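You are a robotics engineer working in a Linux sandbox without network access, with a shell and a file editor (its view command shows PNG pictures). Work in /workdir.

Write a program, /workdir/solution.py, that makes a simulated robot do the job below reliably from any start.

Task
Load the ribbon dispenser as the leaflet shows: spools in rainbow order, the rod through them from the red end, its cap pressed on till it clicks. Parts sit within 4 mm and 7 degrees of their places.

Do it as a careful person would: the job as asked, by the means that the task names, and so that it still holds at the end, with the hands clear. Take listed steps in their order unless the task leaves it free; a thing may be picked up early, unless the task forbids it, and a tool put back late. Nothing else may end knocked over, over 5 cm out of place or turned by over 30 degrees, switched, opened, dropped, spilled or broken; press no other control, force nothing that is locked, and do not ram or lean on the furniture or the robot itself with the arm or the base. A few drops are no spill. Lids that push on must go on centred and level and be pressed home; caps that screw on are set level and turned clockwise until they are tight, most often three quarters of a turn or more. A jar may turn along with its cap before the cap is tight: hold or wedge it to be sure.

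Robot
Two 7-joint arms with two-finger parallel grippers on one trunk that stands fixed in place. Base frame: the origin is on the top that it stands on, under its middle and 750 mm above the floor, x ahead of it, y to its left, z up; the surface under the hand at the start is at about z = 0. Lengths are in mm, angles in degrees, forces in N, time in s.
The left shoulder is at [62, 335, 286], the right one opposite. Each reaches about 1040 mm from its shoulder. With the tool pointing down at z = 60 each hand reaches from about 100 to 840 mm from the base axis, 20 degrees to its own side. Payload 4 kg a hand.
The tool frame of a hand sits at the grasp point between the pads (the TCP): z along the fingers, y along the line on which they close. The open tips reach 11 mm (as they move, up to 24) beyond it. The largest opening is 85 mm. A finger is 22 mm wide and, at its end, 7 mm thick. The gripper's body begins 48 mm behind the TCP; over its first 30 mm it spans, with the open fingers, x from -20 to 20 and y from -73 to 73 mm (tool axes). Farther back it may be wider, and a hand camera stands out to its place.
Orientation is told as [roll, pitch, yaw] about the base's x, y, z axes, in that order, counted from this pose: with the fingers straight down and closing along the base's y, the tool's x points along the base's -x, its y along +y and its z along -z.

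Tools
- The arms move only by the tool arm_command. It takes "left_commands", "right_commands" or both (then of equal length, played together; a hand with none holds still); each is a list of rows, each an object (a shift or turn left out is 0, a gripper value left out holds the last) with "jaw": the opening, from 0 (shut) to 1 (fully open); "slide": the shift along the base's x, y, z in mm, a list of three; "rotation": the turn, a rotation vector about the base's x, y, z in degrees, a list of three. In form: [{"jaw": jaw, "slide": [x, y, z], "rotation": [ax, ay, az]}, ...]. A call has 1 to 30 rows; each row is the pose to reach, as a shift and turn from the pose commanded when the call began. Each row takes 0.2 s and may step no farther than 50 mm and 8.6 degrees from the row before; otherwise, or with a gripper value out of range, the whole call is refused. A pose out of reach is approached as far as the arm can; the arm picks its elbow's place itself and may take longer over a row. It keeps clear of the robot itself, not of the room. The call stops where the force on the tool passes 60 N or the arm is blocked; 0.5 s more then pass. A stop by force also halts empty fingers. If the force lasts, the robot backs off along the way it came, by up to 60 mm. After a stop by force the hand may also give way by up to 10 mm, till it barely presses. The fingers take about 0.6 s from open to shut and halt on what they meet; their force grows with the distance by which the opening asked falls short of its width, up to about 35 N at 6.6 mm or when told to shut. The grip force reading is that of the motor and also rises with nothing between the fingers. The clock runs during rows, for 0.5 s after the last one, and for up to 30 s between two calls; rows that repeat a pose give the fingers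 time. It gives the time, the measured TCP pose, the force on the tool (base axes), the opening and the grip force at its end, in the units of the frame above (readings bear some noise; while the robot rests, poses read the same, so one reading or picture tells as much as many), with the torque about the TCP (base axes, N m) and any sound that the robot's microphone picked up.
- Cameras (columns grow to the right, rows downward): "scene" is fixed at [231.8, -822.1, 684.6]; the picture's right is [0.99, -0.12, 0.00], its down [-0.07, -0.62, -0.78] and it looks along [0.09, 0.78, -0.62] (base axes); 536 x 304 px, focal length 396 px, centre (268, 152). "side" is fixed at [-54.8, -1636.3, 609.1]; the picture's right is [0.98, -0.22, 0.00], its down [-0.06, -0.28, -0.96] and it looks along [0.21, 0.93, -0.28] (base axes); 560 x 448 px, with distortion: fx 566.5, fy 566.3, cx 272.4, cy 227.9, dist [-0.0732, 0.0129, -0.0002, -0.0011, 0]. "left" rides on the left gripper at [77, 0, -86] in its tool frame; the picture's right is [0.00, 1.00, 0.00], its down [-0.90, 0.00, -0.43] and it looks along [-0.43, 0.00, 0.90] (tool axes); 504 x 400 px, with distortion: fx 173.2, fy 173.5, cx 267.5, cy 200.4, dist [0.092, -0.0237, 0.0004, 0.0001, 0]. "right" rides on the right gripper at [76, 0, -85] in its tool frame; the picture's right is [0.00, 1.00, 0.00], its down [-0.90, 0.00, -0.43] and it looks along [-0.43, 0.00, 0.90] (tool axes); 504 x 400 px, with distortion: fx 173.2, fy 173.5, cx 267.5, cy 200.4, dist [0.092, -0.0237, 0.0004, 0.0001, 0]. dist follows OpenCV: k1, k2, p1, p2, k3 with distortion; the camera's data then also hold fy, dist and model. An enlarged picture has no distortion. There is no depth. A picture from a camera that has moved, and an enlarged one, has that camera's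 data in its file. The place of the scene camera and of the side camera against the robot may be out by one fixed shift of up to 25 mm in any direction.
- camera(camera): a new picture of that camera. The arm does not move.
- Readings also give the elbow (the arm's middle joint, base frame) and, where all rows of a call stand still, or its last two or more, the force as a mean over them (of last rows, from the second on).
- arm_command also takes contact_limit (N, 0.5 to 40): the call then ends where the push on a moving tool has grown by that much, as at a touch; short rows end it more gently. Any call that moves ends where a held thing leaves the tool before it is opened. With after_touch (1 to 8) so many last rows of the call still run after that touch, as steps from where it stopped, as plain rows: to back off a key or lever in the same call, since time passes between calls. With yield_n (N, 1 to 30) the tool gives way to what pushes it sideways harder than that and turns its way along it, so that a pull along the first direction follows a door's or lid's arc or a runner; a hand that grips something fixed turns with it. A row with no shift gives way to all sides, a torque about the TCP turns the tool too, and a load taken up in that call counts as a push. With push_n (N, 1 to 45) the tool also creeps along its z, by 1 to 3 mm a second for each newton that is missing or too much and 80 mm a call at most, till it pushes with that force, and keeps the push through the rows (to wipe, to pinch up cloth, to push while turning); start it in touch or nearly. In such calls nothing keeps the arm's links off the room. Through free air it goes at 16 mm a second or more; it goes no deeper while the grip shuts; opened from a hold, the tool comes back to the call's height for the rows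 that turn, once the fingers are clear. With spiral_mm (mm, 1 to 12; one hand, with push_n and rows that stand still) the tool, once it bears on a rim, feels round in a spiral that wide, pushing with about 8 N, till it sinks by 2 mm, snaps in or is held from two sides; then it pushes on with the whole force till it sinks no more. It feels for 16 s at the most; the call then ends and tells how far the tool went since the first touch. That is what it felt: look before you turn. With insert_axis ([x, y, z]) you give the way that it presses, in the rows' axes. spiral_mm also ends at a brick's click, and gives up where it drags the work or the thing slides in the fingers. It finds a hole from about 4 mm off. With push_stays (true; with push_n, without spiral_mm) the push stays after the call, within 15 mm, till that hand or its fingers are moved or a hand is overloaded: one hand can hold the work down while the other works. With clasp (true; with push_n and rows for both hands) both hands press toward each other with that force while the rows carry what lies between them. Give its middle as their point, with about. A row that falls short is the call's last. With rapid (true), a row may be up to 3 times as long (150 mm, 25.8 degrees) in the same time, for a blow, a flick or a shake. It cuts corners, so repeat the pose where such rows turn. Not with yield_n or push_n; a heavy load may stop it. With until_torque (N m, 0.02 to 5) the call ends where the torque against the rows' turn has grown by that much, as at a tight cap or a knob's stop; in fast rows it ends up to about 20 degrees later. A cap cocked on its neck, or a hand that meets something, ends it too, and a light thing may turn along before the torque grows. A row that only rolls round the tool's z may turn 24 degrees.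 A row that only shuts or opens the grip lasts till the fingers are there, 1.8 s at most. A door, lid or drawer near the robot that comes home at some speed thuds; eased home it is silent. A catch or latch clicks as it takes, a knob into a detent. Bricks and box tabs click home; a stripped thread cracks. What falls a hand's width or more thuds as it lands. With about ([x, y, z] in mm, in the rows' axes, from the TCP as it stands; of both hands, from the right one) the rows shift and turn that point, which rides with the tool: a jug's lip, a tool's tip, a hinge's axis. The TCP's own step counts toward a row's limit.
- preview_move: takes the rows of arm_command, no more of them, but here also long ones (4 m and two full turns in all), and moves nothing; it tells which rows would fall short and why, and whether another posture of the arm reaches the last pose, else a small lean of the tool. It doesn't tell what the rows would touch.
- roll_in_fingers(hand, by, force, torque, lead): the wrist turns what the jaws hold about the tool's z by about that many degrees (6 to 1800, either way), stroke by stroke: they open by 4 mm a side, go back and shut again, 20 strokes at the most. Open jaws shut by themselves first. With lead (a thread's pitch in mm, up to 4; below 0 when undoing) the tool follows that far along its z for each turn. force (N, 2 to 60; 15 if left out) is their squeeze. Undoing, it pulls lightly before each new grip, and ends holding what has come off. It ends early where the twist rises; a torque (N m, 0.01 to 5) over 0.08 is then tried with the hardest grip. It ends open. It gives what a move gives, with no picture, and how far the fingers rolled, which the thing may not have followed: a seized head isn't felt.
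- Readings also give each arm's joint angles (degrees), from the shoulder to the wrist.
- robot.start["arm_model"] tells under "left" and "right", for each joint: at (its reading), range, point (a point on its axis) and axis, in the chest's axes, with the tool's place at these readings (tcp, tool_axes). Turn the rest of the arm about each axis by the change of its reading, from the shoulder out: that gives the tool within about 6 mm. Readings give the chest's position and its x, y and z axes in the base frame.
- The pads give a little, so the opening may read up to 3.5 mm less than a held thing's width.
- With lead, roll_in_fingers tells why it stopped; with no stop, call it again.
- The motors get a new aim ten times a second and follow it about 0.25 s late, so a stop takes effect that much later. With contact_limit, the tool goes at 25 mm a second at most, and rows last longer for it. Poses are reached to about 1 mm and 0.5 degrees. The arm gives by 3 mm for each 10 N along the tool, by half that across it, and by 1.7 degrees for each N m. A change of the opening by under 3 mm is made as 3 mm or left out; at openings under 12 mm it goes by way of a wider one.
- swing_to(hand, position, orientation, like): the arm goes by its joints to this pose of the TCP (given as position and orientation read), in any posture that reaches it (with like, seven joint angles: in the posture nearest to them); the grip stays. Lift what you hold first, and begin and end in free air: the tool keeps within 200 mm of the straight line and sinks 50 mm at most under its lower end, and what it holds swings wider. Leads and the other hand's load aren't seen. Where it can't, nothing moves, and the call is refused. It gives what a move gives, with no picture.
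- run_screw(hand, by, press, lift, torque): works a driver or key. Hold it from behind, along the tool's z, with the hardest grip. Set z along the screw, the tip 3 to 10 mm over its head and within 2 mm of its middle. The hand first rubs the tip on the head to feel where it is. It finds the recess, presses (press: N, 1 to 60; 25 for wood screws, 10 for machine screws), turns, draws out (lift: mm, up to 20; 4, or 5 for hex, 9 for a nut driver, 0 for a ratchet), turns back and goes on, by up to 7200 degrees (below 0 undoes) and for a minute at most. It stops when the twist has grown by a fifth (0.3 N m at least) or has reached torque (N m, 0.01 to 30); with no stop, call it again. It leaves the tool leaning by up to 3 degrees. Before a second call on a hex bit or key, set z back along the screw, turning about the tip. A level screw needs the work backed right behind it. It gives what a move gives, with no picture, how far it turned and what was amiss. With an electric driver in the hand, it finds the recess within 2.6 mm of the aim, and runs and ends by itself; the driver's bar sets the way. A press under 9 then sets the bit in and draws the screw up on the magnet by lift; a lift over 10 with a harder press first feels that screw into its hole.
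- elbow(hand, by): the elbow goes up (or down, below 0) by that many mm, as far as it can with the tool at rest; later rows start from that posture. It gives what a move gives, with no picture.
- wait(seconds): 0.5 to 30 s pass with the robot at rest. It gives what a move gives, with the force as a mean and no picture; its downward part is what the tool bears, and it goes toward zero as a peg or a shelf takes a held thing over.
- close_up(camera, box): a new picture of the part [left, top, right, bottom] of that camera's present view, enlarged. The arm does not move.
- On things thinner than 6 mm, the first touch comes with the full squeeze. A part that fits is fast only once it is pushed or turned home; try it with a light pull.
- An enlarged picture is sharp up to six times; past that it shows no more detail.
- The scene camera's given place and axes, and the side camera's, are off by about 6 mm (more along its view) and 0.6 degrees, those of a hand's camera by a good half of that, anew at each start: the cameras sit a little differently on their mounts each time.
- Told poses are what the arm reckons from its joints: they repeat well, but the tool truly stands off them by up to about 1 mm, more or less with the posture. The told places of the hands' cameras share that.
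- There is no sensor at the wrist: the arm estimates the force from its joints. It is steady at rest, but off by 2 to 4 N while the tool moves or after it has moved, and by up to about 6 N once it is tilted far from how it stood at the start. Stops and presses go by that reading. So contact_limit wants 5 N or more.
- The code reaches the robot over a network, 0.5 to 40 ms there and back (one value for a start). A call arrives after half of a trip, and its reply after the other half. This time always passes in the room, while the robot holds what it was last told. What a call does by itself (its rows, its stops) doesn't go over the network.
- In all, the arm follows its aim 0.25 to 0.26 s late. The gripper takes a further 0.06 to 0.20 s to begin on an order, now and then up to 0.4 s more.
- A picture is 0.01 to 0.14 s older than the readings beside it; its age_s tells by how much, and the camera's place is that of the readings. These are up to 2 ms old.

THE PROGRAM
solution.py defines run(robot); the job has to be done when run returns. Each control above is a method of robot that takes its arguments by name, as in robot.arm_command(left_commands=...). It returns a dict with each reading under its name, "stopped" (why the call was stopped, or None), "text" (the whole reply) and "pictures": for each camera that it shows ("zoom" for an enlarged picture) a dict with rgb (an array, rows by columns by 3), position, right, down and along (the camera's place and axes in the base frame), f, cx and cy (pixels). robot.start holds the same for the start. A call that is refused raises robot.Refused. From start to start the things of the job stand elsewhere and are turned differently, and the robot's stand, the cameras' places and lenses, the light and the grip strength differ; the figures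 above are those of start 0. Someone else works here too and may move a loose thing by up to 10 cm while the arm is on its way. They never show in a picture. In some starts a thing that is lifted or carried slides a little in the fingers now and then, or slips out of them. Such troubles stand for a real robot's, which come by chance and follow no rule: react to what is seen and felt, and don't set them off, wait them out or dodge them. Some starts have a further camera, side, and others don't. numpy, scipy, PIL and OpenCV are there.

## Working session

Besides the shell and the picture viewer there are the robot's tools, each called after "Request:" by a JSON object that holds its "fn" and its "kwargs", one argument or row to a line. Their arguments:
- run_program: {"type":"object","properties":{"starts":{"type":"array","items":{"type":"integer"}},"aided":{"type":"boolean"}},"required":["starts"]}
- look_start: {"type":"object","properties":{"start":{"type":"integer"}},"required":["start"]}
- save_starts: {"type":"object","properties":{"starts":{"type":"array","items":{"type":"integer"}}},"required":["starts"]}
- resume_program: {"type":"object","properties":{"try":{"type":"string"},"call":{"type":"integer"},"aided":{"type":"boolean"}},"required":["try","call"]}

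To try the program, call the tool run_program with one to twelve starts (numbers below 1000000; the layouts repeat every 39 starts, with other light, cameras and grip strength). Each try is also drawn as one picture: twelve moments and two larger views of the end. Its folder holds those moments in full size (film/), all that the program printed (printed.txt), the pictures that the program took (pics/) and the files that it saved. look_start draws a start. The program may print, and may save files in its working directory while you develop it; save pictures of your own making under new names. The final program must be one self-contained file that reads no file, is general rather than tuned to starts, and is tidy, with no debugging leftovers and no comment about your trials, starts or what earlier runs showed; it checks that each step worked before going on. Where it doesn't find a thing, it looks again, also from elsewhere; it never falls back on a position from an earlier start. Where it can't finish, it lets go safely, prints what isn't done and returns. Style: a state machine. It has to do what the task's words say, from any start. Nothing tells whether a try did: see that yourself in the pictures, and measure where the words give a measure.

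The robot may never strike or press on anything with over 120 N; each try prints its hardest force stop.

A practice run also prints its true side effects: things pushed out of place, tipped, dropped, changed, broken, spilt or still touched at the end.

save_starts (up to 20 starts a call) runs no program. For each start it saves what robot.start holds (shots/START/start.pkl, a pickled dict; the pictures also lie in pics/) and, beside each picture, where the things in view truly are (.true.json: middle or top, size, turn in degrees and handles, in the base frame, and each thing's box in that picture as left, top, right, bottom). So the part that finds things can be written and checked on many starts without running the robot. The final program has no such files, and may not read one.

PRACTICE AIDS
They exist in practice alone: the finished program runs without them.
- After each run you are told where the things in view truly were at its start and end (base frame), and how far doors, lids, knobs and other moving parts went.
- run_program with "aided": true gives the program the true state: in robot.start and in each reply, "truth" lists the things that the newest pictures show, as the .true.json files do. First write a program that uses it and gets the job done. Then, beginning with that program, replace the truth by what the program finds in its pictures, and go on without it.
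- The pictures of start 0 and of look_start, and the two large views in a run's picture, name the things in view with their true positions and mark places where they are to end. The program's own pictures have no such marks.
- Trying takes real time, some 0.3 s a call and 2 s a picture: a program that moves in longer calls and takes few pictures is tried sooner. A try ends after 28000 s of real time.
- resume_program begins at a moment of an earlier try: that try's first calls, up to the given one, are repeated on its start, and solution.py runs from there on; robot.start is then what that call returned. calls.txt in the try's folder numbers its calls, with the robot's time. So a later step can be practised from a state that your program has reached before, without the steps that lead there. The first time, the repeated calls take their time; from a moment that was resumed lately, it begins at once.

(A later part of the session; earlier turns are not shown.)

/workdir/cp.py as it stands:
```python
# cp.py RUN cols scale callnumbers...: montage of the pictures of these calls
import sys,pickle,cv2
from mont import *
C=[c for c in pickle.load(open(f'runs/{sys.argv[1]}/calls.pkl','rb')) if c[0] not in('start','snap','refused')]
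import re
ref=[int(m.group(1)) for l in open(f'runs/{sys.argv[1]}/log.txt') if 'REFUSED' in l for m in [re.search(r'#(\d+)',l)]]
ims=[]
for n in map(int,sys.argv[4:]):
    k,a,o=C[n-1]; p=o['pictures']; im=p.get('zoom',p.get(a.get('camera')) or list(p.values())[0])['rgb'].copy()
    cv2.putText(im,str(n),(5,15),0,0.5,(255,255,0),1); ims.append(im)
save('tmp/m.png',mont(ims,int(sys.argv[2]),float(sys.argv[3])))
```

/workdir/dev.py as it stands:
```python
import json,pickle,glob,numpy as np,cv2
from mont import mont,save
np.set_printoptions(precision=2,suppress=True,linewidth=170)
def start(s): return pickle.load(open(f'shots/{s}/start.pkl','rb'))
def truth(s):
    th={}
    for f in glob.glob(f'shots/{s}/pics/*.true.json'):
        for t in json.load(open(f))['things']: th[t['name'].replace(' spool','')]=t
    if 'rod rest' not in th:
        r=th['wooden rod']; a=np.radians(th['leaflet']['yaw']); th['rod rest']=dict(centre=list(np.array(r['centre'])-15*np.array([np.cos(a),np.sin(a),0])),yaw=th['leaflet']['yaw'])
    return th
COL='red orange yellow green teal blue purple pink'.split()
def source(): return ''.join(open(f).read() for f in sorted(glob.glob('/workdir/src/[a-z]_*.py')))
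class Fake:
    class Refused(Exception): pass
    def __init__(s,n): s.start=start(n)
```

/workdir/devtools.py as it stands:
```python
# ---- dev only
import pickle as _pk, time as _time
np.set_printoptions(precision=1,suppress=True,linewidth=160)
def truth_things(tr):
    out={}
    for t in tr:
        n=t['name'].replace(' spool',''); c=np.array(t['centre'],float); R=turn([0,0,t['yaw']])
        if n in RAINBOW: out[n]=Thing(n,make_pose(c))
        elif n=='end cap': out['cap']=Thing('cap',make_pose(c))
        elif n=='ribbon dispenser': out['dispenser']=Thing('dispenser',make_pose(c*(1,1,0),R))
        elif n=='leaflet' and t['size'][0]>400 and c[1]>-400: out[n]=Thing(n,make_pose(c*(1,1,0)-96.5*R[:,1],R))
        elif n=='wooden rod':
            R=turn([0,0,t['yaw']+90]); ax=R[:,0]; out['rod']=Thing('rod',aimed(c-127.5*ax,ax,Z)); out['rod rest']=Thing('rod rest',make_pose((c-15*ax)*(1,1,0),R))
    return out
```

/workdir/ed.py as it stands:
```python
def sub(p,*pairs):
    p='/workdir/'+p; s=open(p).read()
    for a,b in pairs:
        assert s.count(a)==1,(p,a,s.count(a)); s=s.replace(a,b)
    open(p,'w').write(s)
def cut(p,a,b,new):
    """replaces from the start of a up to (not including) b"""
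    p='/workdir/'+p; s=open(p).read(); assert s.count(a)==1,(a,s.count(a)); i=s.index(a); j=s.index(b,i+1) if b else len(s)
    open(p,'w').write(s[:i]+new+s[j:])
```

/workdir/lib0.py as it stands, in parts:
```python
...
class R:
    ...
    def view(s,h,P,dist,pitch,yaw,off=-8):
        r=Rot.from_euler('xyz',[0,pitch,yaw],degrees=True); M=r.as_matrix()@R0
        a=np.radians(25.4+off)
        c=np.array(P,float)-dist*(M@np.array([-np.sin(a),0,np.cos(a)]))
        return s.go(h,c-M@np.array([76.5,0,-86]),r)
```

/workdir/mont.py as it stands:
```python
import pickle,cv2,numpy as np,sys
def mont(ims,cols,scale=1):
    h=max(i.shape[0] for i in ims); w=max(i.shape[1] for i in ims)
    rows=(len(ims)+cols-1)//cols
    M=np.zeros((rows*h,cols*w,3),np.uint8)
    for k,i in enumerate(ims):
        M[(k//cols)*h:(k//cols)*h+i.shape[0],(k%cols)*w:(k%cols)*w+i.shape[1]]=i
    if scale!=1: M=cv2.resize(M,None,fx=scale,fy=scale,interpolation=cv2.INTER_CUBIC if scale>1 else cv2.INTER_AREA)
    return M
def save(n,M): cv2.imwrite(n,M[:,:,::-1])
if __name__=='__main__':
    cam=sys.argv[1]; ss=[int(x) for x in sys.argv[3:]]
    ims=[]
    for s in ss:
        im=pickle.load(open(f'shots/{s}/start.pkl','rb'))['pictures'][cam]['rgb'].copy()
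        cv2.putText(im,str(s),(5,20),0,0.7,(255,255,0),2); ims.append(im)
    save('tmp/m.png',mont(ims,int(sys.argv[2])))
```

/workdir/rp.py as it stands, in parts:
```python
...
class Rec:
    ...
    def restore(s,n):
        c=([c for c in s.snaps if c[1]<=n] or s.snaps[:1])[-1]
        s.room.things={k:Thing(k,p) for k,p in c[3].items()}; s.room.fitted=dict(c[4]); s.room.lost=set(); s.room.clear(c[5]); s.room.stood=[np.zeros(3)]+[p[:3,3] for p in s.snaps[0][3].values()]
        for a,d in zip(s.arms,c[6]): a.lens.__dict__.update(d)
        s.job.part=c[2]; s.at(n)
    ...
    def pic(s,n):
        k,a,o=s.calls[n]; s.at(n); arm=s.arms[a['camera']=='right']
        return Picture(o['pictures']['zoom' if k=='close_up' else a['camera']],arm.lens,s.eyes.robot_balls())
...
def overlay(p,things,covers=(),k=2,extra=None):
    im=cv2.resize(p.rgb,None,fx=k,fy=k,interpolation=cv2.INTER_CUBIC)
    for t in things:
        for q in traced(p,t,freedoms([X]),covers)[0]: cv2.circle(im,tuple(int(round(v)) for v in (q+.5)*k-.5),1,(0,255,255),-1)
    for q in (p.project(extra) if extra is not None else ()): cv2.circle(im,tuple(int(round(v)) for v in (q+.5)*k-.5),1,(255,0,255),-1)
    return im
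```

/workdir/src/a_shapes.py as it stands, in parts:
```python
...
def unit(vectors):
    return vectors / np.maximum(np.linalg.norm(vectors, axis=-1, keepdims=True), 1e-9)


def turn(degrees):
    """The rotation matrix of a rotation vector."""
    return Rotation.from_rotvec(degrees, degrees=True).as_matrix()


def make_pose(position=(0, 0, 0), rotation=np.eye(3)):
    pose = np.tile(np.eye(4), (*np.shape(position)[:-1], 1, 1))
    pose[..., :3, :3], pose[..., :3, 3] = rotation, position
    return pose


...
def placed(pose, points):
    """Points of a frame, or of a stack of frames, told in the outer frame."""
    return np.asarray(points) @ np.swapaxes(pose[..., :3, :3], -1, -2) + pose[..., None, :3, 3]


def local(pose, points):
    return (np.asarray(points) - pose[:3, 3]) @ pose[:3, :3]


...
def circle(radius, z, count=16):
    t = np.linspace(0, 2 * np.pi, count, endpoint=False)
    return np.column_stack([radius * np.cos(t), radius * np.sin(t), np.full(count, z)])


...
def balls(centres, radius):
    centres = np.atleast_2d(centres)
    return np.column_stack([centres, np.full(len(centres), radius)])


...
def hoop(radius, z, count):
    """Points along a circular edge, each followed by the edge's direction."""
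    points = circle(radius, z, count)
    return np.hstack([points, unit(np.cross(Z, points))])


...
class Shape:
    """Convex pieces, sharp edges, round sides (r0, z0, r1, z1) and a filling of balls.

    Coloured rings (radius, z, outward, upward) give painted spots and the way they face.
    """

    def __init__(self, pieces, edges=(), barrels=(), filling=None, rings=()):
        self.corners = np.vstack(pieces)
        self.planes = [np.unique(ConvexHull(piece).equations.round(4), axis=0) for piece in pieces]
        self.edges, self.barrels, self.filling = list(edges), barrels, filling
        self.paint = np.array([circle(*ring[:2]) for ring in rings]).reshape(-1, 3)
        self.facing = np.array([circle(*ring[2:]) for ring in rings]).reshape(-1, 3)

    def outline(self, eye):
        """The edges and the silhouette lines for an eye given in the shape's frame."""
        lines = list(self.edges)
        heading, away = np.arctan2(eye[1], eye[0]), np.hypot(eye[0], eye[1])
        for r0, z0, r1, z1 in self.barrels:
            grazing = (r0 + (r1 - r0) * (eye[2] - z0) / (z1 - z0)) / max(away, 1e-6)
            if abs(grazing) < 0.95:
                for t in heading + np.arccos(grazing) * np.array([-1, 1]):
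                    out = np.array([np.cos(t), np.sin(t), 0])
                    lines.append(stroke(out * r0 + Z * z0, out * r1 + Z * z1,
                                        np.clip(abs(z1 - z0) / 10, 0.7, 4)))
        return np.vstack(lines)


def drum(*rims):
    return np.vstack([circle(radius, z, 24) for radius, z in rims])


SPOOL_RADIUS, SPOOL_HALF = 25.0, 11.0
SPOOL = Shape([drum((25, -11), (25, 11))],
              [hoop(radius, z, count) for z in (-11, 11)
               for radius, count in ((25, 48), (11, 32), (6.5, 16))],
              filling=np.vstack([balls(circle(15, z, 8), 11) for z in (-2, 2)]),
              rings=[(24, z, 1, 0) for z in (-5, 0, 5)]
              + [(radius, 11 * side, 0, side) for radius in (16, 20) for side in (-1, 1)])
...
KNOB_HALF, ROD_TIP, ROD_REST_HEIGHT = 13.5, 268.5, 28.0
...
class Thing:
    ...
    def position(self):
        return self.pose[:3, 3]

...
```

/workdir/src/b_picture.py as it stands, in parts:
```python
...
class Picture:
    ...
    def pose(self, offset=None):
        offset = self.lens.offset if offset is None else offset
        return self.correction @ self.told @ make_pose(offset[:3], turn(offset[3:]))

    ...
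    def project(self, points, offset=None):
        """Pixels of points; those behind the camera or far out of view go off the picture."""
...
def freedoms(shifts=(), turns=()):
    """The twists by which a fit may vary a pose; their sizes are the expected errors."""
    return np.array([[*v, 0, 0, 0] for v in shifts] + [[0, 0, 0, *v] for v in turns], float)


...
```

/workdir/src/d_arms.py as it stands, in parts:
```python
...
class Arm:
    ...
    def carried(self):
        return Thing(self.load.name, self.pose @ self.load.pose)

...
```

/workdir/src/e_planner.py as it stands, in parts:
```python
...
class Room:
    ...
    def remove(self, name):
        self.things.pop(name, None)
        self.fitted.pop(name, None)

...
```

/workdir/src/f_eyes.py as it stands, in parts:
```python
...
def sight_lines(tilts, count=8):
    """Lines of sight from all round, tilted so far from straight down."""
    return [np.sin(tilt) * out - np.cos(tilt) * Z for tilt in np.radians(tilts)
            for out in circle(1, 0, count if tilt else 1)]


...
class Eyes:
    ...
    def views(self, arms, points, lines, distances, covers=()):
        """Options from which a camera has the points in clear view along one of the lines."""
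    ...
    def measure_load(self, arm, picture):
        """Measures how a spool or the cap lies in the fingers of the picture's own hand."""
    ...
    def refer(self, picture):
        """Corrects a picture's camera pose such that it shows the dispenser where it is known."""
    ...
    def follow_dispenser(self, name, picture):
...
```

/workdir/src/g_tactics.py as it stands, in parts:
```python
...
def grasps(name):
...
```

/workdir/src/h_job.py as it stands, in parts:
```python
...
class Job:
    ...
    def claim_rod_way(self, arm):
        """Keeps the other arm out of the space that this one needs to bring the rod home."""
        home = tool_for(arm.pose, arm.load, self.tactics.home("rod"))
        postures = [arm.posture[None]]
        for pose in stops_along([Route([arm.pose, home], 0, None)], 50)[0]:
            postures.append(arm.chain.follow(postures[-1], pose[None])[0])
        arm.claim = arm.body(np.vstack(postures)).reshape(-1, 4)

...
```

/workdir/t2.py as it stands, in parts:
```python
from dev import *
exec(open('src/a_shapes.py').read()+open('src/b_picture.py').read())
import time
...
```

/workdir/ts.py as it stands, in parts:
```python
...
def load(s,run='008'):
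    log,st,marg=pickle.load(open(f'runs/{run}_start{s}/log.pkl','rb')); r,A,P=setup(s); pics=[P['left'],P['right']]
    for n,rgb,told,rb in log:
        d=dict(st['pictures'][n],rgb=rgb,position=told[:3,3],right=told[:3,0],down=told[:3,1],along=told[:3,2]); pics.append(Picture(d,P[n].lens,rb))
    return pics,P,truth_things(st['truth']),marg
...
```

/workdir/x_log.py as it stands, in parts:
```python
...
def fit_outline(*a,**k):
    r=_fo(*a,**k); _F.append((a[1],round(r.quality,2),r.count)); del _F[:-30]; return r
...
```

Request:
{"fn": "run_program", "kwargs": {
  "starts": [0,23],
  "aided": true
}}

```text
start 0: the program ran to its end; ended at 252 s after 152 calls; force stops 0; side effects: none; picture: runs/010_start0/film.png
truly, at the start (base frame, mm): ribbon dispenser middle [332.0, -74.0, 29.0], turned -78.0 degrees; red spool middle [180.0, -294.0, 11.0], turned 172.0 degrees; orange spool middle [266.0, 184.0, 11.0], turned -171.0 degrees; yellow spool middle [156.0, -207.0, 11.0], turned 126.0 degrees; green spool middle [128.0, 25.0, 11.0], turned 19.0 degrees; teal spool middle [414.0, 193.0, 11.0], turned 48.0 degrees; blue spool middle [358.0, -367.0, 11.0], turned 161.0 degrees; purple spool middle [287.0, 341.0, 11.0], turned -46.0 degrees; pink spool middle [439.0, -328.0, 11.0], turned 64.0 degrees; wooden rod middle [445.0, -50.0, 28.0], turned -168.0 degrees; end cap middle [446.0, -232.0, 13.0], turned 15.0 degrees; leaflet middle [639.0, -9.0, 133.0], turned -78.0 degrees; rod rest middle [442.0, -35.0, 15.0], turned -78.0 degrees; flameless candle middle [501.0, -709.0, 32.0], turned -79.0 degrees
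truly, at the end (base frame, mm): ribbon dispenser middle [333.0, -77.0, 29.0], turned -78.0 degrees; red spool middle [313.0, 17.0, 39.0], turned -168.0 degrees; orange spool middle [319.0, -10.0, 39.0], turned 12.0 degrees; yellow spool middle [324.0, -37.0, 39.0], turned -168.0 degrees; green spool middle [330.0, -63.0, 40.0], turned 12.0 degrees; teal spool middle [336.0, -91.0, 39.0], turned -168.0 degrees; blue spool middle [342.0, -118.0, 39.0], turned 12.0 degrees; purple spool middle [287.0, 341.0, 11.0], turned -46.0 degrees; pink spool middle [439.0, -328.0, 11.0], turned 64.0 degrees; wooden rod middle [445.0, -50.0, 28.0], turned -168.0 degrees; end cap middle [446.0, -232.0, 13.0], turned 15.0 degrees; rod rest middle [442.0, -35.0, 15.0], turned -78.0 degrees; leaflet middle [639.0, -9.0, 133.0], turned -78.0 degrees
seat (green): the spool does not go down into its slot
seat (green): the spool does not go down into its slot
seat (green): the spool does not go down into its slot
seat (blue): the spool does not go down into its slot
seat (blue): the spool does not go down into its slot
fetch (blue): no arm has a free way there
fetch (blue): no arm has a free way there
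fetch (blue): no arm has a free way there
fetch (blue): no arm has a free way there
fetch (blue): no arm has a free way there
fetch (blue): no arm has a free way there
fetch (blue): no arm has a free way there
Not done: blue, purple, pink, rod, cap
t=252 calls=150 wall=227

start 23: the program ran to its end; ended at 451 s after 249 calls; force stops 0; side effects: none; picture: runs/010_start23/film.png
truly, at the start (base frame, mm): ribbon dispenser middle [284.0, 3.0, 29.0], turned -90.0 degrees; red spool middle [486.0, -294.0, 11.0], turned -83.0 degrees; orange spool middle [465.0, 269.0, 11.0], turned 63.0 degrees; yellow spool middle [195.0, -350.0, 11.0], turned -97.0 degrees; green spool middle [290.0, 378.0, 11.0], turned 154.0 degrees; teal spool middle [322.0, 264.0, 11.0], turned 124.0 degrees; blue spool middle [358.0, -294.0, 11.0], turned -31.0 degrees; purple spool middle [157.0, 153.0, 11.0], turned 113.0 degrees; pink spool middle [308.0, -215.0, 11.0], turned -80.0 degrees; wooden rod middle [399.0, 3.0, 28.0], turned 180.0 degrees; end cap middle [238.0, -244.0, 13.0], turned -57.0 degrees; leaflet middle [597.0, 2.0, 133.0], turned -90.0 degrees; rod rest middle [399.0, 18.0, 15.0], turned -90.0 degrees
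truly, at the end (base frame, mm): ribbon dispenser middle [283.0, 2.0, 29.0], turned -90.0 degrees; red spool middle [283.0, 99.0, 39.0], turned -180.0 degrees; orange spool middle [283.0, 71.0, 40.0], turned 0.0 degrees; yellow spool middle [283.0, 43.0, 39.0], turned 0.0 degrees; green spool middle [283.0, 15.0, 39.0], turned 0.0 degrees; teal spool middle [283.0, -12.0, 39.0], turned -180.0 degrees; blue spool middle [283.0, -40.0, 39.0], turned 0.0 degrees; purple spool middle [283.0, -67.0, 39.0], turned 0.0 degrees; pink spool middle [283.0, -94.0, 39.0], turned 180.0 degrees; wooden rod middle [311.0, -129.0, 8.0], turned -122.0 degrees; end cap middle [238.0, -244.0, 13.0], turned -57.0 degrees; rod rest middle [399.0, 18.0, 15.0], turned -90.0 degrees; flameless candle middle [501.0, -639.0, 32.0], turned -79.0 degrees; corner post middle [456.0, -749.0, 80.0], turned 11.0 degrees; candle cup middle [402.0, -658.0, 9.0], turned -79.0 degrees; corner post middle [397.0, -761.0, 80.0], turned -79.0 degrees
seat (pink): the spool does not go down into its slot
aim (rod): no arm has a free way there
aim (rod): no arm has a free way there
aim (rod): no arm has a free way there
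aim (rod): no arm has a free way there
aim (rod): no arm has a free way there
aim (rod): no arm has a free way there
aim (rod): no arm has a free way there
aim (rod): no arm has a free way there
Not done: rod, cap
t=451 calls=244 wall=365
```

```bash
cd /workdir && sed -n '/STATE seat green/,$p' runs/010_start0/log.txt | cut -c1-190 | awk 'NR<=22 || (NR>=48 && NR<=80)'; echo; sed -n '/STATE seat pink/,$p' runs/010_start23/log.txt | cut -c1-190 | head -42
```

```text
 137.8 #78 STATE seat green
 150.1 #81   reach right 4.4 [330.7 -73.7 114.9] [-1.4  6.9 -7.1] dq 1
 150.1 #82   look dis:0.7 pur:2.7 rod:1.0 tea:0.7 | lost [] votes 1.6 leaf
 150.1 #82   refer ('dispenser', 0.78, 149) [-0.3  1.2 -1.6]
 150.1 #82   hold [('dispenser', 0.78, 149), ('green', 0.63, 120)] [ 1.7 -0.   0.4] 5.9
 154.5 #84    ! arm_command stopped in row 3 (right hand): the force on the tool changed by as much as was asked; the commanded pose now lies on the row's line, as far along as the tool got 
 154.5 #84   glide off [ 0.  -0.8  7.6] [ 0.  -0.1 -0. ]
 154.5 #84 SETBACK the spool does not go down into its slot
 154.5 #84 STATE recover green
 155.8 #85 STATE seat green
 156.7 #86   reach right 4.3 [331.5 -74.1 115.8] [-1.3  6.2 -7.7] dq 1
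 156.7 #87   look dis:0.8 rod:1.0 tea:0.5 | lost [] votes 1.6 leaf
 156.7 #87   refer ('dispenser', 0.78, 168) [-0.3  1.2 -1.8]
 156.7 #87   hold [('dispenser', 0.78, 168), ('green', 0.69, 121)] [0.3 0.3 0.2] 0.0
 160.8 #89    ! arm_command stopped in row 3 (right hand): the force on the tool changed by as much as was asked; the commanded pose now lies on the row's line, as far along as the tool got 
 160.8 #89   glide off [-0.3 -0.5  7.8] [ 0.2 -0.1  0. ]
 160.8 #89 SETBACK the spool does not go down into its slot
 160.8 #89 STATE recover green
 162.1 #90 STATE seat green
 163.0 #91   reach right 4.2 [331.8 -74.3 116. ] [-1.3  6.2 -7.7] dq 1
 163.0 #92   look dis:0.6 rod:1.1 tea:0.8 | lost [] votes 1.6 leaf
 163.0 #92   refer ('dispenser', 0.78, 163) [-0.5  1.5 -2.1]
 207.2 #120   refer ('dispenser', 0.8, 229) [-0.2  0.8 -1.1]
 207.2 #120   seated teal ('teal', 0.85, 93) [0.8 1.6]
 207.2 #120 STATE fetch blue
 210.3 #121   reach right 8.8 [ 358.6 -378.7   89.3] [-1.8  6.9 -7. ] dq 1
 211.4 #123   look blu:1.4 cap:1.5 dis:1.9 pin:2.1 | lost [] votes 1.6 leaf
 216.0 #126   grip 49.2
 217.3 #127 STATE seat blue
 221.8 #128 REFUSED swing_to it found no way there; nothing moved
 221.8 #128 REFUSED swing_to it found no way there; nothing moved
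 227.9 #131   reach right 4.2 [ 345.3 -133.6  114.8] [-1.5  6.9 -7.1] dq 1
 227.9 #132   look dis:1.4 pur:1.8 rod:0.4 | lost [] votes 1.6 leaf
 227.9 #132   refer ('dispenser', 0.84, 191) [ 0.1 -0.1  0.1]
 227.9 #132   hold [('dispenser', 0.84, 191), ('blue', 0.69, 121)] [ 1.2 -0.1  0.5] 6.3
 232.2 #134    ! arm_command stopped in row 2 (right hand): the force on the tool changed by as much as was asked; the commanded pose now lies on the row's line, as far along as the tool got
 232.2 #134   glide off [ 0.3 -0.2  8. ] [-0.2 -0.2 -0. ]
 232.2 #134 SETBACK the spool does not go down into its slot
 232.2 #134 STATE recover blue
 233.6 #135 STATE seat blue
 234.5 #136   reach right 5.8 [ 343.5 -130.5  116. ] [-1.3  6.1 -7.8] dq 1
 234.5 #137   look dis:1.0 rod:0.5 | lost [] votes 1.6 leaf
 234.5 #137   refer ('dispenser', 0.79, 206) [-0.1  0.8 -0.7]
 234.5 #137   hold [('dispenser', 0.79, 206), ('blue', 0.64, 121)] [-0.1  0.7  2. ] 0.0
 238.7 #139    ! arm_command stopped in row 4 (right hand): the force on the tool changed by as much as was asked; the commanded pose now lies on the row's line, as far along as the tool got
 238.7 #139   glide off [-0.4 -0.3  7.8] [ 0.1 -0.1  0.3]
 238.7 #139 SETBACK the spool does not go down into its slot
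 238.7 #139 STATE recover blue
 240.0 #140 STATE seat blue
 240.8 #141   reach right 5.5 [ 343.  -131.7  117.7] [-1.3  6.1 -7.8] dq 1
 240.8 #142   look dis:1.2 rod:0.5 | lost [] votes 1.6 leaf
 240.8 #142   refer ('dispenser', 0.77, 227) [ 0.7 -2.3  2. ]
 240.8 #142   hold [('dispenser', 0.77, 227), ('blue', 0.69, 121)] [-2.3 -0.1 -3.1] 0.4
 248.2 #148   look dis:0.6 rod:0.7 | lost [] votes 1.6 leaf
 248.2 #148   refer ('dispenser', 0.87, 245) [-0.   0.3 -0.5]

 294.5 #152 STATE seat pink
 299.6 #154 REFUSED swing_to it found no way there; nothing moved
 307.7 #157   reach right 7.9 [282.9 -84.1 115.9] [-0.  -5.  -8.7] dq 2
 307.7 #158   look dis:1.7 | lost [] votes 2.6 leaf
 307.7 #158   refer ('dispenser', 0.84, 120) [ 0.3 -1.6 -1. ]
 307.7 #158   hold [('dispenser', 0.84, 120), ('pink', 0.83, 115)] [-2.3 -0.8  2.5] 1.0
 307.7 #158 STATE seat pink
 307.7 #158 STATE set_down pink
 317.1 #161 REFUSED swing_to it found no way there; nothing moved
 322.9 #163 REFUSED swing_to it found no way there; nothing moved
 328.9 #166   reach right 4.3 [174.9   8.1  90.7] [ 6.1 -6.1 -5.2] dq 0
 328.9 #167   look cap:0.5 dis:0.8 rod:0.6 | lost [] votes 2.6 leaf
 328.9 #167   hold [('cap', 0.72, 96), ('pink', 0.92, 113)] [0.9 1.  0.6] 4.3
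 335.6 #172 STATE fetch pink
 336.8 #173   reach right 14.6 [176.5   8.6  87.1] [ 6.1 -6.1 -5. ] dq 0
 337.7 #175   look cap:1.2 dis:0.7 pin:0.6 rod:0.5 | lost [] votes 3.2 leaf
 343.1 #178   grip 50.0
 344.5 #179 STATE seat pink
 362.1 #186   reach right 7.9 [283.8 -83.3 115.9] [-0.  -5.  -8.6] dq 1
 362.1 #187   look dis:2.2 | lost [] votes 3.2 leaf
 362.1 #187   refer ('dispenser', 0.81, 123) [-0.5  1.9  1.4]
 362.1 #187   hold [('dispenser', 0.81, 123), ('pink', 0.81, 113)] [ 2.6 -0.8 -0.1] 3.6
 366.2 #189    ! arm_command stopped in row 2 (right hand): the force on the tool changed by as much as was asked; the commanded pose now lies on the row's line, as far along as the tool got
 366.2 #189   glide off [-0.5 -0.6  9. ] [ 0.2 -0.3  0.2]
 366.2 #189 SETBACK the spool does not go down into its slot
 366.2 #189 STATE recover pink
 367.5 #190   glide off [ 1.  -0.1 -0.7] [-0.3  0.2 -0.1]
 367.5 #190 STATE seat pink
 368.4 #191   reach right 10.7 [283.4 -82.6 116.6] [ 0.  -5.5 -8.3] dq 2
 368.4 #192   look dis:2.4 | lost [] votes 3.2 leaf
 368.4 #192   refer ('dispenser', 0.9, 118) [-0.6  2.2  1.4]
 368.4 #192   hold [('dispenser', 0.9, 118), ('pink', 0.8, 113)] [ 0.9 -0.2 -1.3] 1.0
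 368.4 #192 STATE seat pink
 368.4 #192 STATE set_down pink
 373.5 #194   reach right 13.6 [192.9  64.5 103. ] [-5.7  0.  -8.2] dq 0
 373.5 #195   look  | lost [] votes 3.2 leaf
 373.5 #195   hold [('pink', 0.8, 113), ('pink', 0.8, 113)] [-1.7  1.2  3. ] 0.4
 380.2 #200 STATE fetch pink
 382.9 #201   reach right 8.5 [186.2  64.5 101.8] [  0.   0. -10.] dq 1
 383.8 #203   look dis:1.8 pin:1.8 | lost [] votes 3.2 leaf
 389.1 #206   grip 48.8
 390.5 #207 STATE seat pink
```

```bash
cd /workdir && cat > a4.py <<'E'
from rp import *
ims=[]
for run,n,name,g in (('010_start0',82,'green',1),('010_start0',132,'blue',1),('010_start23',158,'pink',0),('010_start23',187,'pink',0)):
    R=Rec(run); R.restore(n); p=R.pic(n); arm=R.arms[R.calls[n][1]['camera']=='right']; arm.load=grasps(name)[g].load; R.room.remove(name)
    R.eyes.follow_dispenser('dispenser',p); R.eyes.refer(p); nom=arm.carried; R.eyes.measure_load(arm,p)
    T={t['name']:t for t in R.calls[n][2]['truth']}; t=T[name+' spool']; print(t['centre'],t['yaw'],t['tilt'],'fit',arm.carried.position,arm.carried.axis,'nom',nom.position,nom.axis, 'D',R.room.things['dispenser'].position,T['ribbon dispenser']['centre'])
    c=p.project(nom.position[None])[0]; k=4
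    for th in (nom,arm.carried):
        im=overlay(p,[th],None,k); x,y=(c*k).astype(int); ims.append(im[y-200:y+200,x-190:x+190])
save('tmp/m.png',mont(ims,4))
E
python a4.py
```

```text
Traceback (most recent call last):
  File "/workdir/a4.py", line 5, in <module>
    R.eyes.follow_dispenser('dispenser',p); R.eyes.refer(p); nom=arm.carried; R.eyes.measure_load(arm,p)
                                                                              ~~~~~~~~~~~~~~~~~~~^^^^^^^
  File "<string>", line 1407, in measure_load
rp.Setback: the green part cannot be made out in the fingers
```

View /workdir/tmp/m.png

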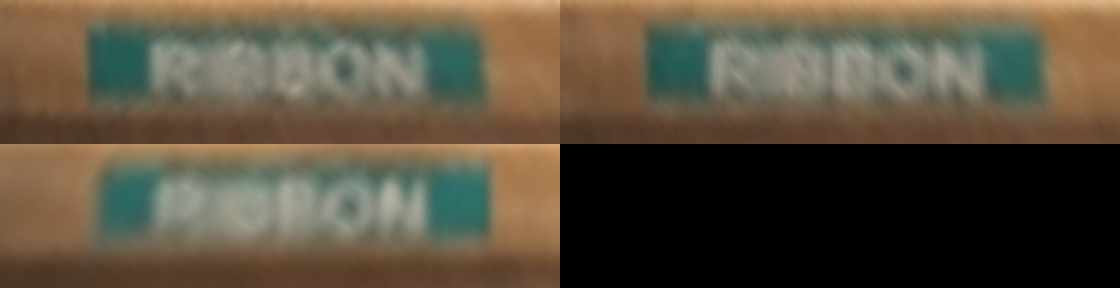

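```bash
cd /workdir && sed -i "s/'green',1/'green',2/; s/'blue',1/'blue',2/" a4.py && python a4.py
```

```text
[328.0, -61.0, 106.0] 11.0 90 fit [327.9 -59.  103.5] [ 0.2 -1.  -0.1] nom [328.  -60.6 103.9] [ 0.2 -1.  -0. ] D [331.7 -74.4   0. ] [332.0, -75.0, 29.0]
[342.0, -121.0, 105.0] 12.0 90 fit [ 342.3 -119.4  104. ] [ 0.2 -1.  -0.1] nom [ 342.5 -120.5  103.8] [ 0.2 -1.   0. ] D [332.5 -76.8   0. ] [333.0, -78.0, 29.0]
[282.0, -95.0, 104.0] -179.0 90 fit [282.1 -98.  102.8] [-0.  1.  0.] nom [282.9 -94.9 103.8] [-0.  1. -0.] D [283.4   0.4   0. ] [283.0, 2.0, 29.0]
[284.0, -92.0, 104.0] -165.0 87 fit [283.1 -96.1 102.6] [0.  1.  0.1] nom [283.7 -94.1 103.9] [ 0.  1. -0.] D [282.9   0.2   0. ] [283.0, 2.0, 29.0]
```

View /workdir/tmp/m.png

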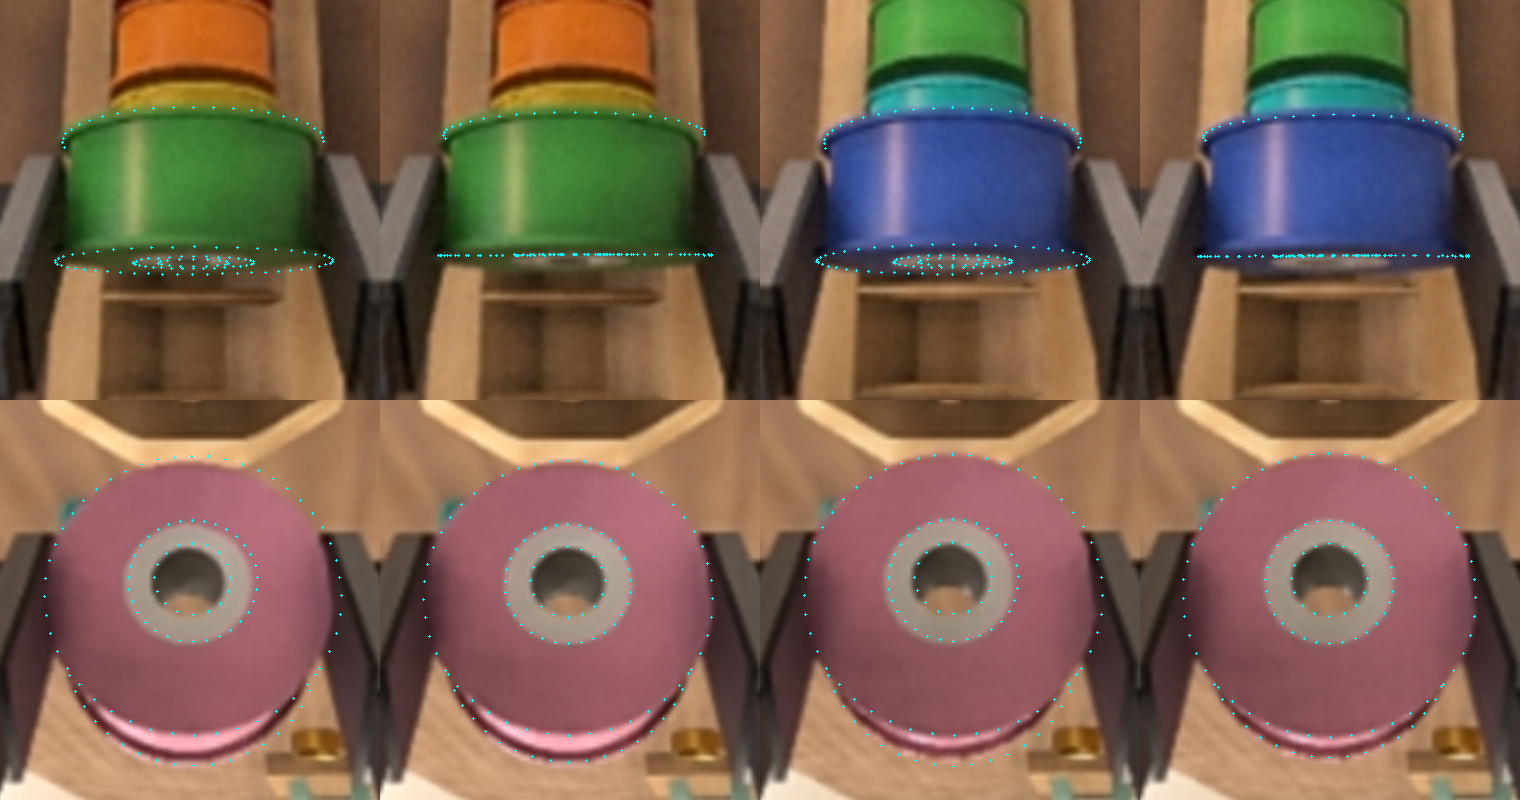

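```bash
cd /workdir && cat > a5.py <<'E'
from rp import *
def samples(runs):
    out=[]
    for run in runs:
        R=Rec(run); state=None
        for l in open(f'runs/{run}/log.txt'):
            m=re.match(r'\s*\S+ #(\d+) (STATE (\w+) (\w+)|  hold)',l)
            if not m: continue
            if m.group(3): state,name=m.group(3),m.group(4); continue
            if state!='seat': continue
            n=int(m.group(1)); R=Rec(run) if 0 else R; R.restore(n); p=R.pic(n); arm=R.arms[R.calls[n][1]['camera']=='right']
            T={t['name']:t for t in R.calls[n][2]['truth']}; t=T[name+' spool']; d=T['ribbon dispenser']; c=np.array(t['centre'],float)
            Dt=make_pose(np.array(d['centre'])*(1,1,0),turn(d['yaw']*Z))
            gi=int(np.argmin([np.linalg.norm((arm.pose@g.load.pose)[:3,3]-c)+30*min(np.linalg.norm((arm.pose@g.load.pose)[:3,2]-s*Dt[:3,0]) for s in(1,-1)) for g in grasps(name)]))
            for a in R.arms: a.load=None
            arm.load=grasps(name)[gi].load; R.room.remove(name); R.eyes.follow_dispenser('dispenser',p); R.eyes.refer(p)
            D=R.room.things['dispenser'].pose; Dt[:3,:3]=D[:3,:3]
            p.lens=copy(p.lens); out.append((run,n,name,gi,p,arm.pose.copy(),arm.carried.pose,D,local(Dt,c),t['tilt']))
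    return out
def evaluate(S,show=False):
    E=[]
    for run,n,name,gi,p,tool,nom,D,rel,tilt in S:
        x,y,z=tool[:3,:3].T
        f=fit_outline([p],name,nom,freedoms([4*x,1.5*y,4*z],[5*y]),None); s=np.sign(local(D,p.eye)[0]-rel[0])
        e=(local(D,f.pose[:3,3])-rel)*(s,1,1); e0=(local(D,nom[:3,3])-rel)*(s,1,1); a=np.degrees(np.arcsin(f.pose[2,2]*np.sign(f.pose[:3,2]@D[:3,0])*s))
        E.append([gi,*e,a,f.quality,e0[0]])
        if show: print(run,n,name,gi,e,'tilt %.1f'%a,tilt,'q %.2f'%f.quality,'nom',e0)
    E=np.array(E); return E
if __name__=='__main__':
    S=samples(['010_start0','010_start23']); E=evaluate(S,1)
E
python a5.py
```

```text
010_start0 30 red 0 [-1.1  0.2 -1.4] tilt 0.5 90 q 0.82 nom [ 0.5  0.9 -2. ]
010_start0 47 orange 1 [-0.6  0.2 -1.1] tilt -1.6 90 q 0.83 nom [ 1.1  0.8 -0.5]
010_start0 65 yellow 0 [-1.5  0.2 -1.8] tilt 1.3 90 q 0.78 nom [ 0.3  1.2 -0.9]
010_start0 82 green 2 [-1.2  0.2 -1.1] tilt -6.0 90 q 0.62 nom [ 0.3  0.3 -2.1]
010_start0 87 green 2 [-0.6  0.6 -1.2] tilt -0.1 84 q 0.69 nom [-0.  -0.  -1.5]
010_start0 92 green 2 [-2.   1.  -2.3] tilt -0.2 84 q 0.71 nom [-0.6  1.1 -1.3]
010_start0 97 green 2 [-1.9  0.5 -1. ] tilt 0.3 84 q 0.65 nom [-0.3  0.3 -1.5]
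010_start0 114 teal 1 [-1.5  0.6 -1.3] tilt -0.9 90 q 0.84 nom [1.3 1.7 0.2]
010_start0 132 blue 2 [-0.2  0.9 -0.7] tilt -6.1 90 q 0.67 nom [ 0.9  0.8 -1.2]
010_start0 137 blue 2 [-0.7  0.9 -2.2] tilt 0.2 83 q 0.64 nom [ 0.7  0.5 -1.4]
010_start0 142 blue 2 [-0.3  1.8 -1.9] tilt 0.0 84 q 0.66 nom [ 0.9  1.1 -0.7]
010_start23 27 red 0 [-1.   0.2 -0.9] tilt 0.8 90 q 0.86 nom [ 2.2  0.3 -0.1]
010_start23 47 orange 0 [-0.4  0.7 -1.7] tilt 1.3 90 q 0.82 nom [ 2.7  0.7 -0.9]
010_start23 64 yellow 0 [-0.2 -0.  -0.7] tilt 2.9 88 q 0.80 nom [-0.1  0.3 -1.8]
010_start23 84 green 0 [-1.8  0.7 -1.9] tilt 1.0 90 q 0.87 nom [0.3 1.7 0.3]
010_start23 102 teal 0 [ 0.1 -0.5 -1.7] tilt 4.3 87 q 0.82 nom [-0.8  0.1 -1.1]
010_start23 119 blue 1 [-0.5  0.  -1.1] tilt 0.9 91 q 0.84 nom [-0.7  0.6 -0.4]
010_start23 136 purple 0 [-0.6 -0.1 -0.7] tilt 2.3 89 q 0.82 nom [ 0.1  0.4 -0.1]
010_start23 158 pink 0 [-1.5 -0.3 -1.2] tilt 1.0 90 q 0.83 nom [ 1.7  0.5 -0.2]
010_start23 187 pink 0 [-2.2 -0.8 -1.4] tilt 3.5 87 q 0.82 nom [-0.3 -0.1 -0.1]
010_start23 192 pink 0 [-0.9 -0.5 -1.4] tilt 0.9 90 q 0.80 nom [-0.1 -0.2 -0.7]
010_start23 210 pink 4 [-2.3 -0.7 -3.1] tilt 1.5 90 q 0.89 nom [-1.1 -0.  -0.1]
```

```bash
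cd /workdir && python - <<'E'
from ed import *
sub('src/a_shapes.py',('''    """Convex pieces, sharp edges, round sides (r0, z0, r1, z1) and a filling of balls.

    Coloured rings (radius, z, outward, upward) give painted spots and the way they face.
    """

    def __init__(self, pieces, edges=(), barrels=(), filling=None, rings=()):
''','''    """Convex pieces, sharp edges, round sides (r0, z0, r1, z1) and a filling of balls.

    Coloured rings (radius, z, outward, upward) give painted spots and the way they face.
    Marks are circles on the end faces, which count only where these are well in view.
    """

    def __init__(self, pieces, edges=(), barrels=(), filling=None, rings=(), marks=()):
'''),
('''        self.edges, self.barrels, self.filling = list(edges), barrels, filling
''','''        self.edges, self.marks, self.barrels, self.filling = list(edges), marks, barrels, filling
'''),
('''        lines = list(self.edges)
''','''        lines = self.edges + [mark for mark in self.marks
                              if unit(eye - mark[0, 2] * Z)[2] * np.sign(mark[0, 2]) > 0.25]
'''))
cut('src/a_shapes.py','SPOOL = Shape(','              filling=np.vstack([balls(circle(15','''SPOOL = Shape([drum((24.7, -11), (24.7, 11))], [hoop(24.7, z, 48) for z in (-11, 11)],
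              marks=[hoop(radius, z, count) for z in (-11, 11) for radius, count in ((11, 32), (6.5, 16))],
''')
E
cat > a6.py <<'E'
from a5 import *
S=samples(['010_start0','010_start23'])
import rp
for r,zr,ring,hole in [(25,11,11,6.5),(24.7,11,11,6.5),(24.5,11,11,6.5),(24.7,10.6,11,6.5),(24.7,11,10.7,6.5),(24.7,11,11,6.2),(24.7,11,10.8,6.3),(24.8,10.7,10.8,6.3)]:
    SPOOL.edges=[hoop(r,z,48) for z in(-zr,zr)]; SPOOL.marks=[hoop(a,z,c) for z in(-11,11) for a,c in((ring,32),(hole,16))]
    SPOOL.planes=Shape([drum((r,-zr),(r,zr))]).planes
    E=evaluate(S); f=E[:,0]<2; tl=np.array([90-s[-1] for s in S])
    print(r,zr,ring,hole,'face',E[f,1:6].mean(0).round(2).tolist(),E[f,1:5].std(0).round(2).tolist(),'edge',E[~f,1].round(1),E[~f,4].round(0))
E
python a6.py
```

```text
25 11 11 6.5 face [-0.97, 0.03, -1.32, 1.26, 0.82] [0.62, 0.42, 0.37, 1.51] edge [-0.8  0.4 -1.1 -1.   0.6  0.5  1.  -2.3] [-0.  6.  6.  6. -0.  6.  6.  1.]
24.7 11 11 6.5 face [0.15, 0.02, -0.9, 1.15, 0.82] [0.63, 0.42, 0.36, 1.52] edge [-0.8  0.4 -1.1 -1.   0.7  0.5  1.  -1.6] [-0.  6.  6.  6. -0.  6.  6.  1.]
24.5 11 11 6.5 face [0.84, 0.02, -0.63, 1.0, 0.82] [0.63, 0.42, 0.37, 1.49] edge [-0.7  0.4 -1.1 -0.9  0.8  0.5  0.9 -1.2] [-0.  6.  6.  6. -0.  6.  6.  1.]
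24.7 10.6 11 6.5 face [0.47, 0.02, -0.83, 1.12, 0.82] [0.59, 0.42, 0.37, 1.53] edge [-0.1  0.7 -0.7 -0.6  1.2  0.8  1.3 -1.2] [-0.  6.  6.  6. -0.  6.  6.  1.]
24.7 11 10.7 6.5 face [0.32, 0.05, -0.88, 1.26, 0.82] [0.65, 0.42, 0.35, 1.45] edge [-0.8  0.4 -1.1 -1.   0.7  0.5  1.  -1.6] [-0.  6.  6.  6. -0.  6.  6.  2.]
24.7 11 11 6.2 face [0.23, 0.02, -0.87, 1.22, 0.82] [0.64, 0.42, 0.37, 1.56] edge [-0.8  0.4 -1.1 -1.   0.7  0.5  1.  -1.6] [-0.  6.  6.  6. -0.  6.  6.  1.]
24.7 11 10.8 6.3 face [0.36, 0.03, -0.84, 1.41, 0.82] [0.64, 0.42, 0.36, 1.63] edge [-0.8  0.4 -1.1 -1.   0.7  0.5  1.  -1.6] [-0.  6.  6.  6. -0.  6.  6.  2.]
24.8 10.7 10.8 6.3 face [0.27, 0.03, -0.92, 1.47, 0.82] [0.6, 0.42, 0.36, 1.74] edge [-0.3  0.7 -0.8 -0.7  1.   0.7  1.2 -1.6] [-0.  6.  6.  6. -0.  6.  6.  1.]
```

```bash
cd /workdir && sed -n '/#148   refer/,$p' runs/010_start0/log.txt | cut -c1-190 | head -12; echo; sed -n '/STATE inspect/,$p' runs/010_start23/log.txt | cut -c1-190 | head -32; python cp.py 010_start0 2 1 148 120
```

```text
 248.2 #148   refer ('dispenser', 0.87, 245) [-0.   0.3 -0.5]
 248.2 #148   seated blue ('blue', 0.74, 106) [4.3 3.3]
 248.2 #148   LOSE blue [('knob', 0.43, 46), ('dispenser', 0.87, 245), ('blue', 0.74, 106)]
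 248.2 #148 STATE search blue
 251.7 #149   reach right 1.5 [ 441.3 -165.8  203.3] [-4.6  2.3 -8.6] dq 1
 251.7 #150   look blu:15.7 cap:1.8 dis:1.5 pin:1.2 pur:1.2 rod:0.6 | lost [] votes 1.6 leaf
 251.7 #150 STATE fetch blue
 251.7 #150 SETBACK no arm has a free way there
 251.7 #150 STATE recover blue
 251.7 #150 STATE fetch blue
 251.7 #150 SETBACK no arm has a free way there
 251.7 #150 STATE recover blue

 404.0 #216 STATE inspect rod
 410.4 #218   reach left 1.0 [328.   13.2 180.9] [-3.6  1.3 -9.2] dq 0
 410.4 #219   look dis:0.4 rod:1.9 | lost [] votes 3.2 leaf
 410.4 #219   refer ('dispenser', 0.84, 333) [-0.5 -0.4 -1.8]
 410.4 #219   seated red ('red', 0.79, 48) [0.7 0.7]
 410.4 #219   seated orange ('orange', 0.8, 51) [0.6 2. ]
 410.4 #219   seated yellow ('yellow', 0.79, 50) [2.2 2.2]
 410.4 #219   seated green ('green', 0.82, 58) [1.4 2.5]
 410.4 #219   seated teal ('teal', 0.64, 90) [2.2 1.9]
 410.4 #219   seated blue ('blue', 0.64, 95) [2.5 6.8]
 410.4 #219   seated purple ('purple', 0.75, 104) [2.4 1.3]
 410.4 #219   seated pink ('pink', 0.81, 95) [1.4 2. ]
 410.4 #219 STATE fetch rod
 417.3 #220   reach left 6.6 [420.4 145.1 106.1] [-2.2 -5.  -8.4] dq 0
 418.6 #222   look dis:3.8 rod:2.5 | lost [] votes 3.4 leaf
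 423.1 #225   grip 24.0
 424.4 #226 STATE aim rod
 428.4 #228   reach left 5.0 [289.7 419.8  98.4] [-4.3 -5.  -7.5] dq 1
 428.4 #228 SETBACK no arm has a free way there
 428.4 #228 STATE recover rod
 428.4 #228 STATE aim rod
 430.0 #229   reach left 5.0 [288.8 420.4  98.3] [-4.3 -5.  -7.5] dq 1
 430.0 #229 SETBACK no arm has a free way there
 430.0 #229 STATE recover rod
 430.0 #229 STATE aim rod
 430.8 #230   reach left 5.0 [288.9 420.3  98.3] [-4.3 -5.  -7.5] dq 1
 430.8 #230 SETBACK no arm has a free way there
 430.8 #230 STATE recover rod
 430.8 #230 STATE aim rod
 431.6 #231   reach left 5.0 [288.9 420.3  98.3] [-4.3 -5.  -7.5] dq 1
 431.6 #231 SETBACK no arm has a free way there
 431.6 #231 STATE recover rod
```

View /workdir/tmp/m.png

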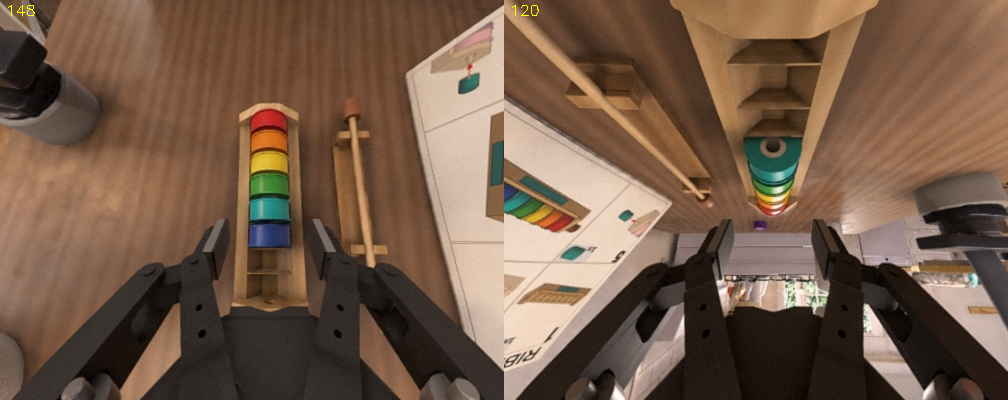

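```bash
cd /workdir && cat > a7.py <<'E'
from rp import *
R=Rec('010_start23'); R.restore(228); J=R.job; L,r=R.arms; P=J.planner
L.load=grasps('rod')[2].load; R.room.remove('rod'); print(L.carried.pose[:3,2:].T)
J.claim_rod_way(L)
points = placed(L.carried.pose, [(ROD_TIP - 70) * Z, ROD_TIP * Z])
v=R.eyes.views([r],points,sight_lines((0,20,40,55,70),12),(200,270)); print(len(v))
c=L.claim; L.claim=None; print(len(R.eyes.views([r],points,sight_lines((0,20,40,55,70),12),(200,270))))
E
python a7.py
```

```text
[[  0.   -1.    0. ]
 [281.6 407.2  84.2]]
0
40
```

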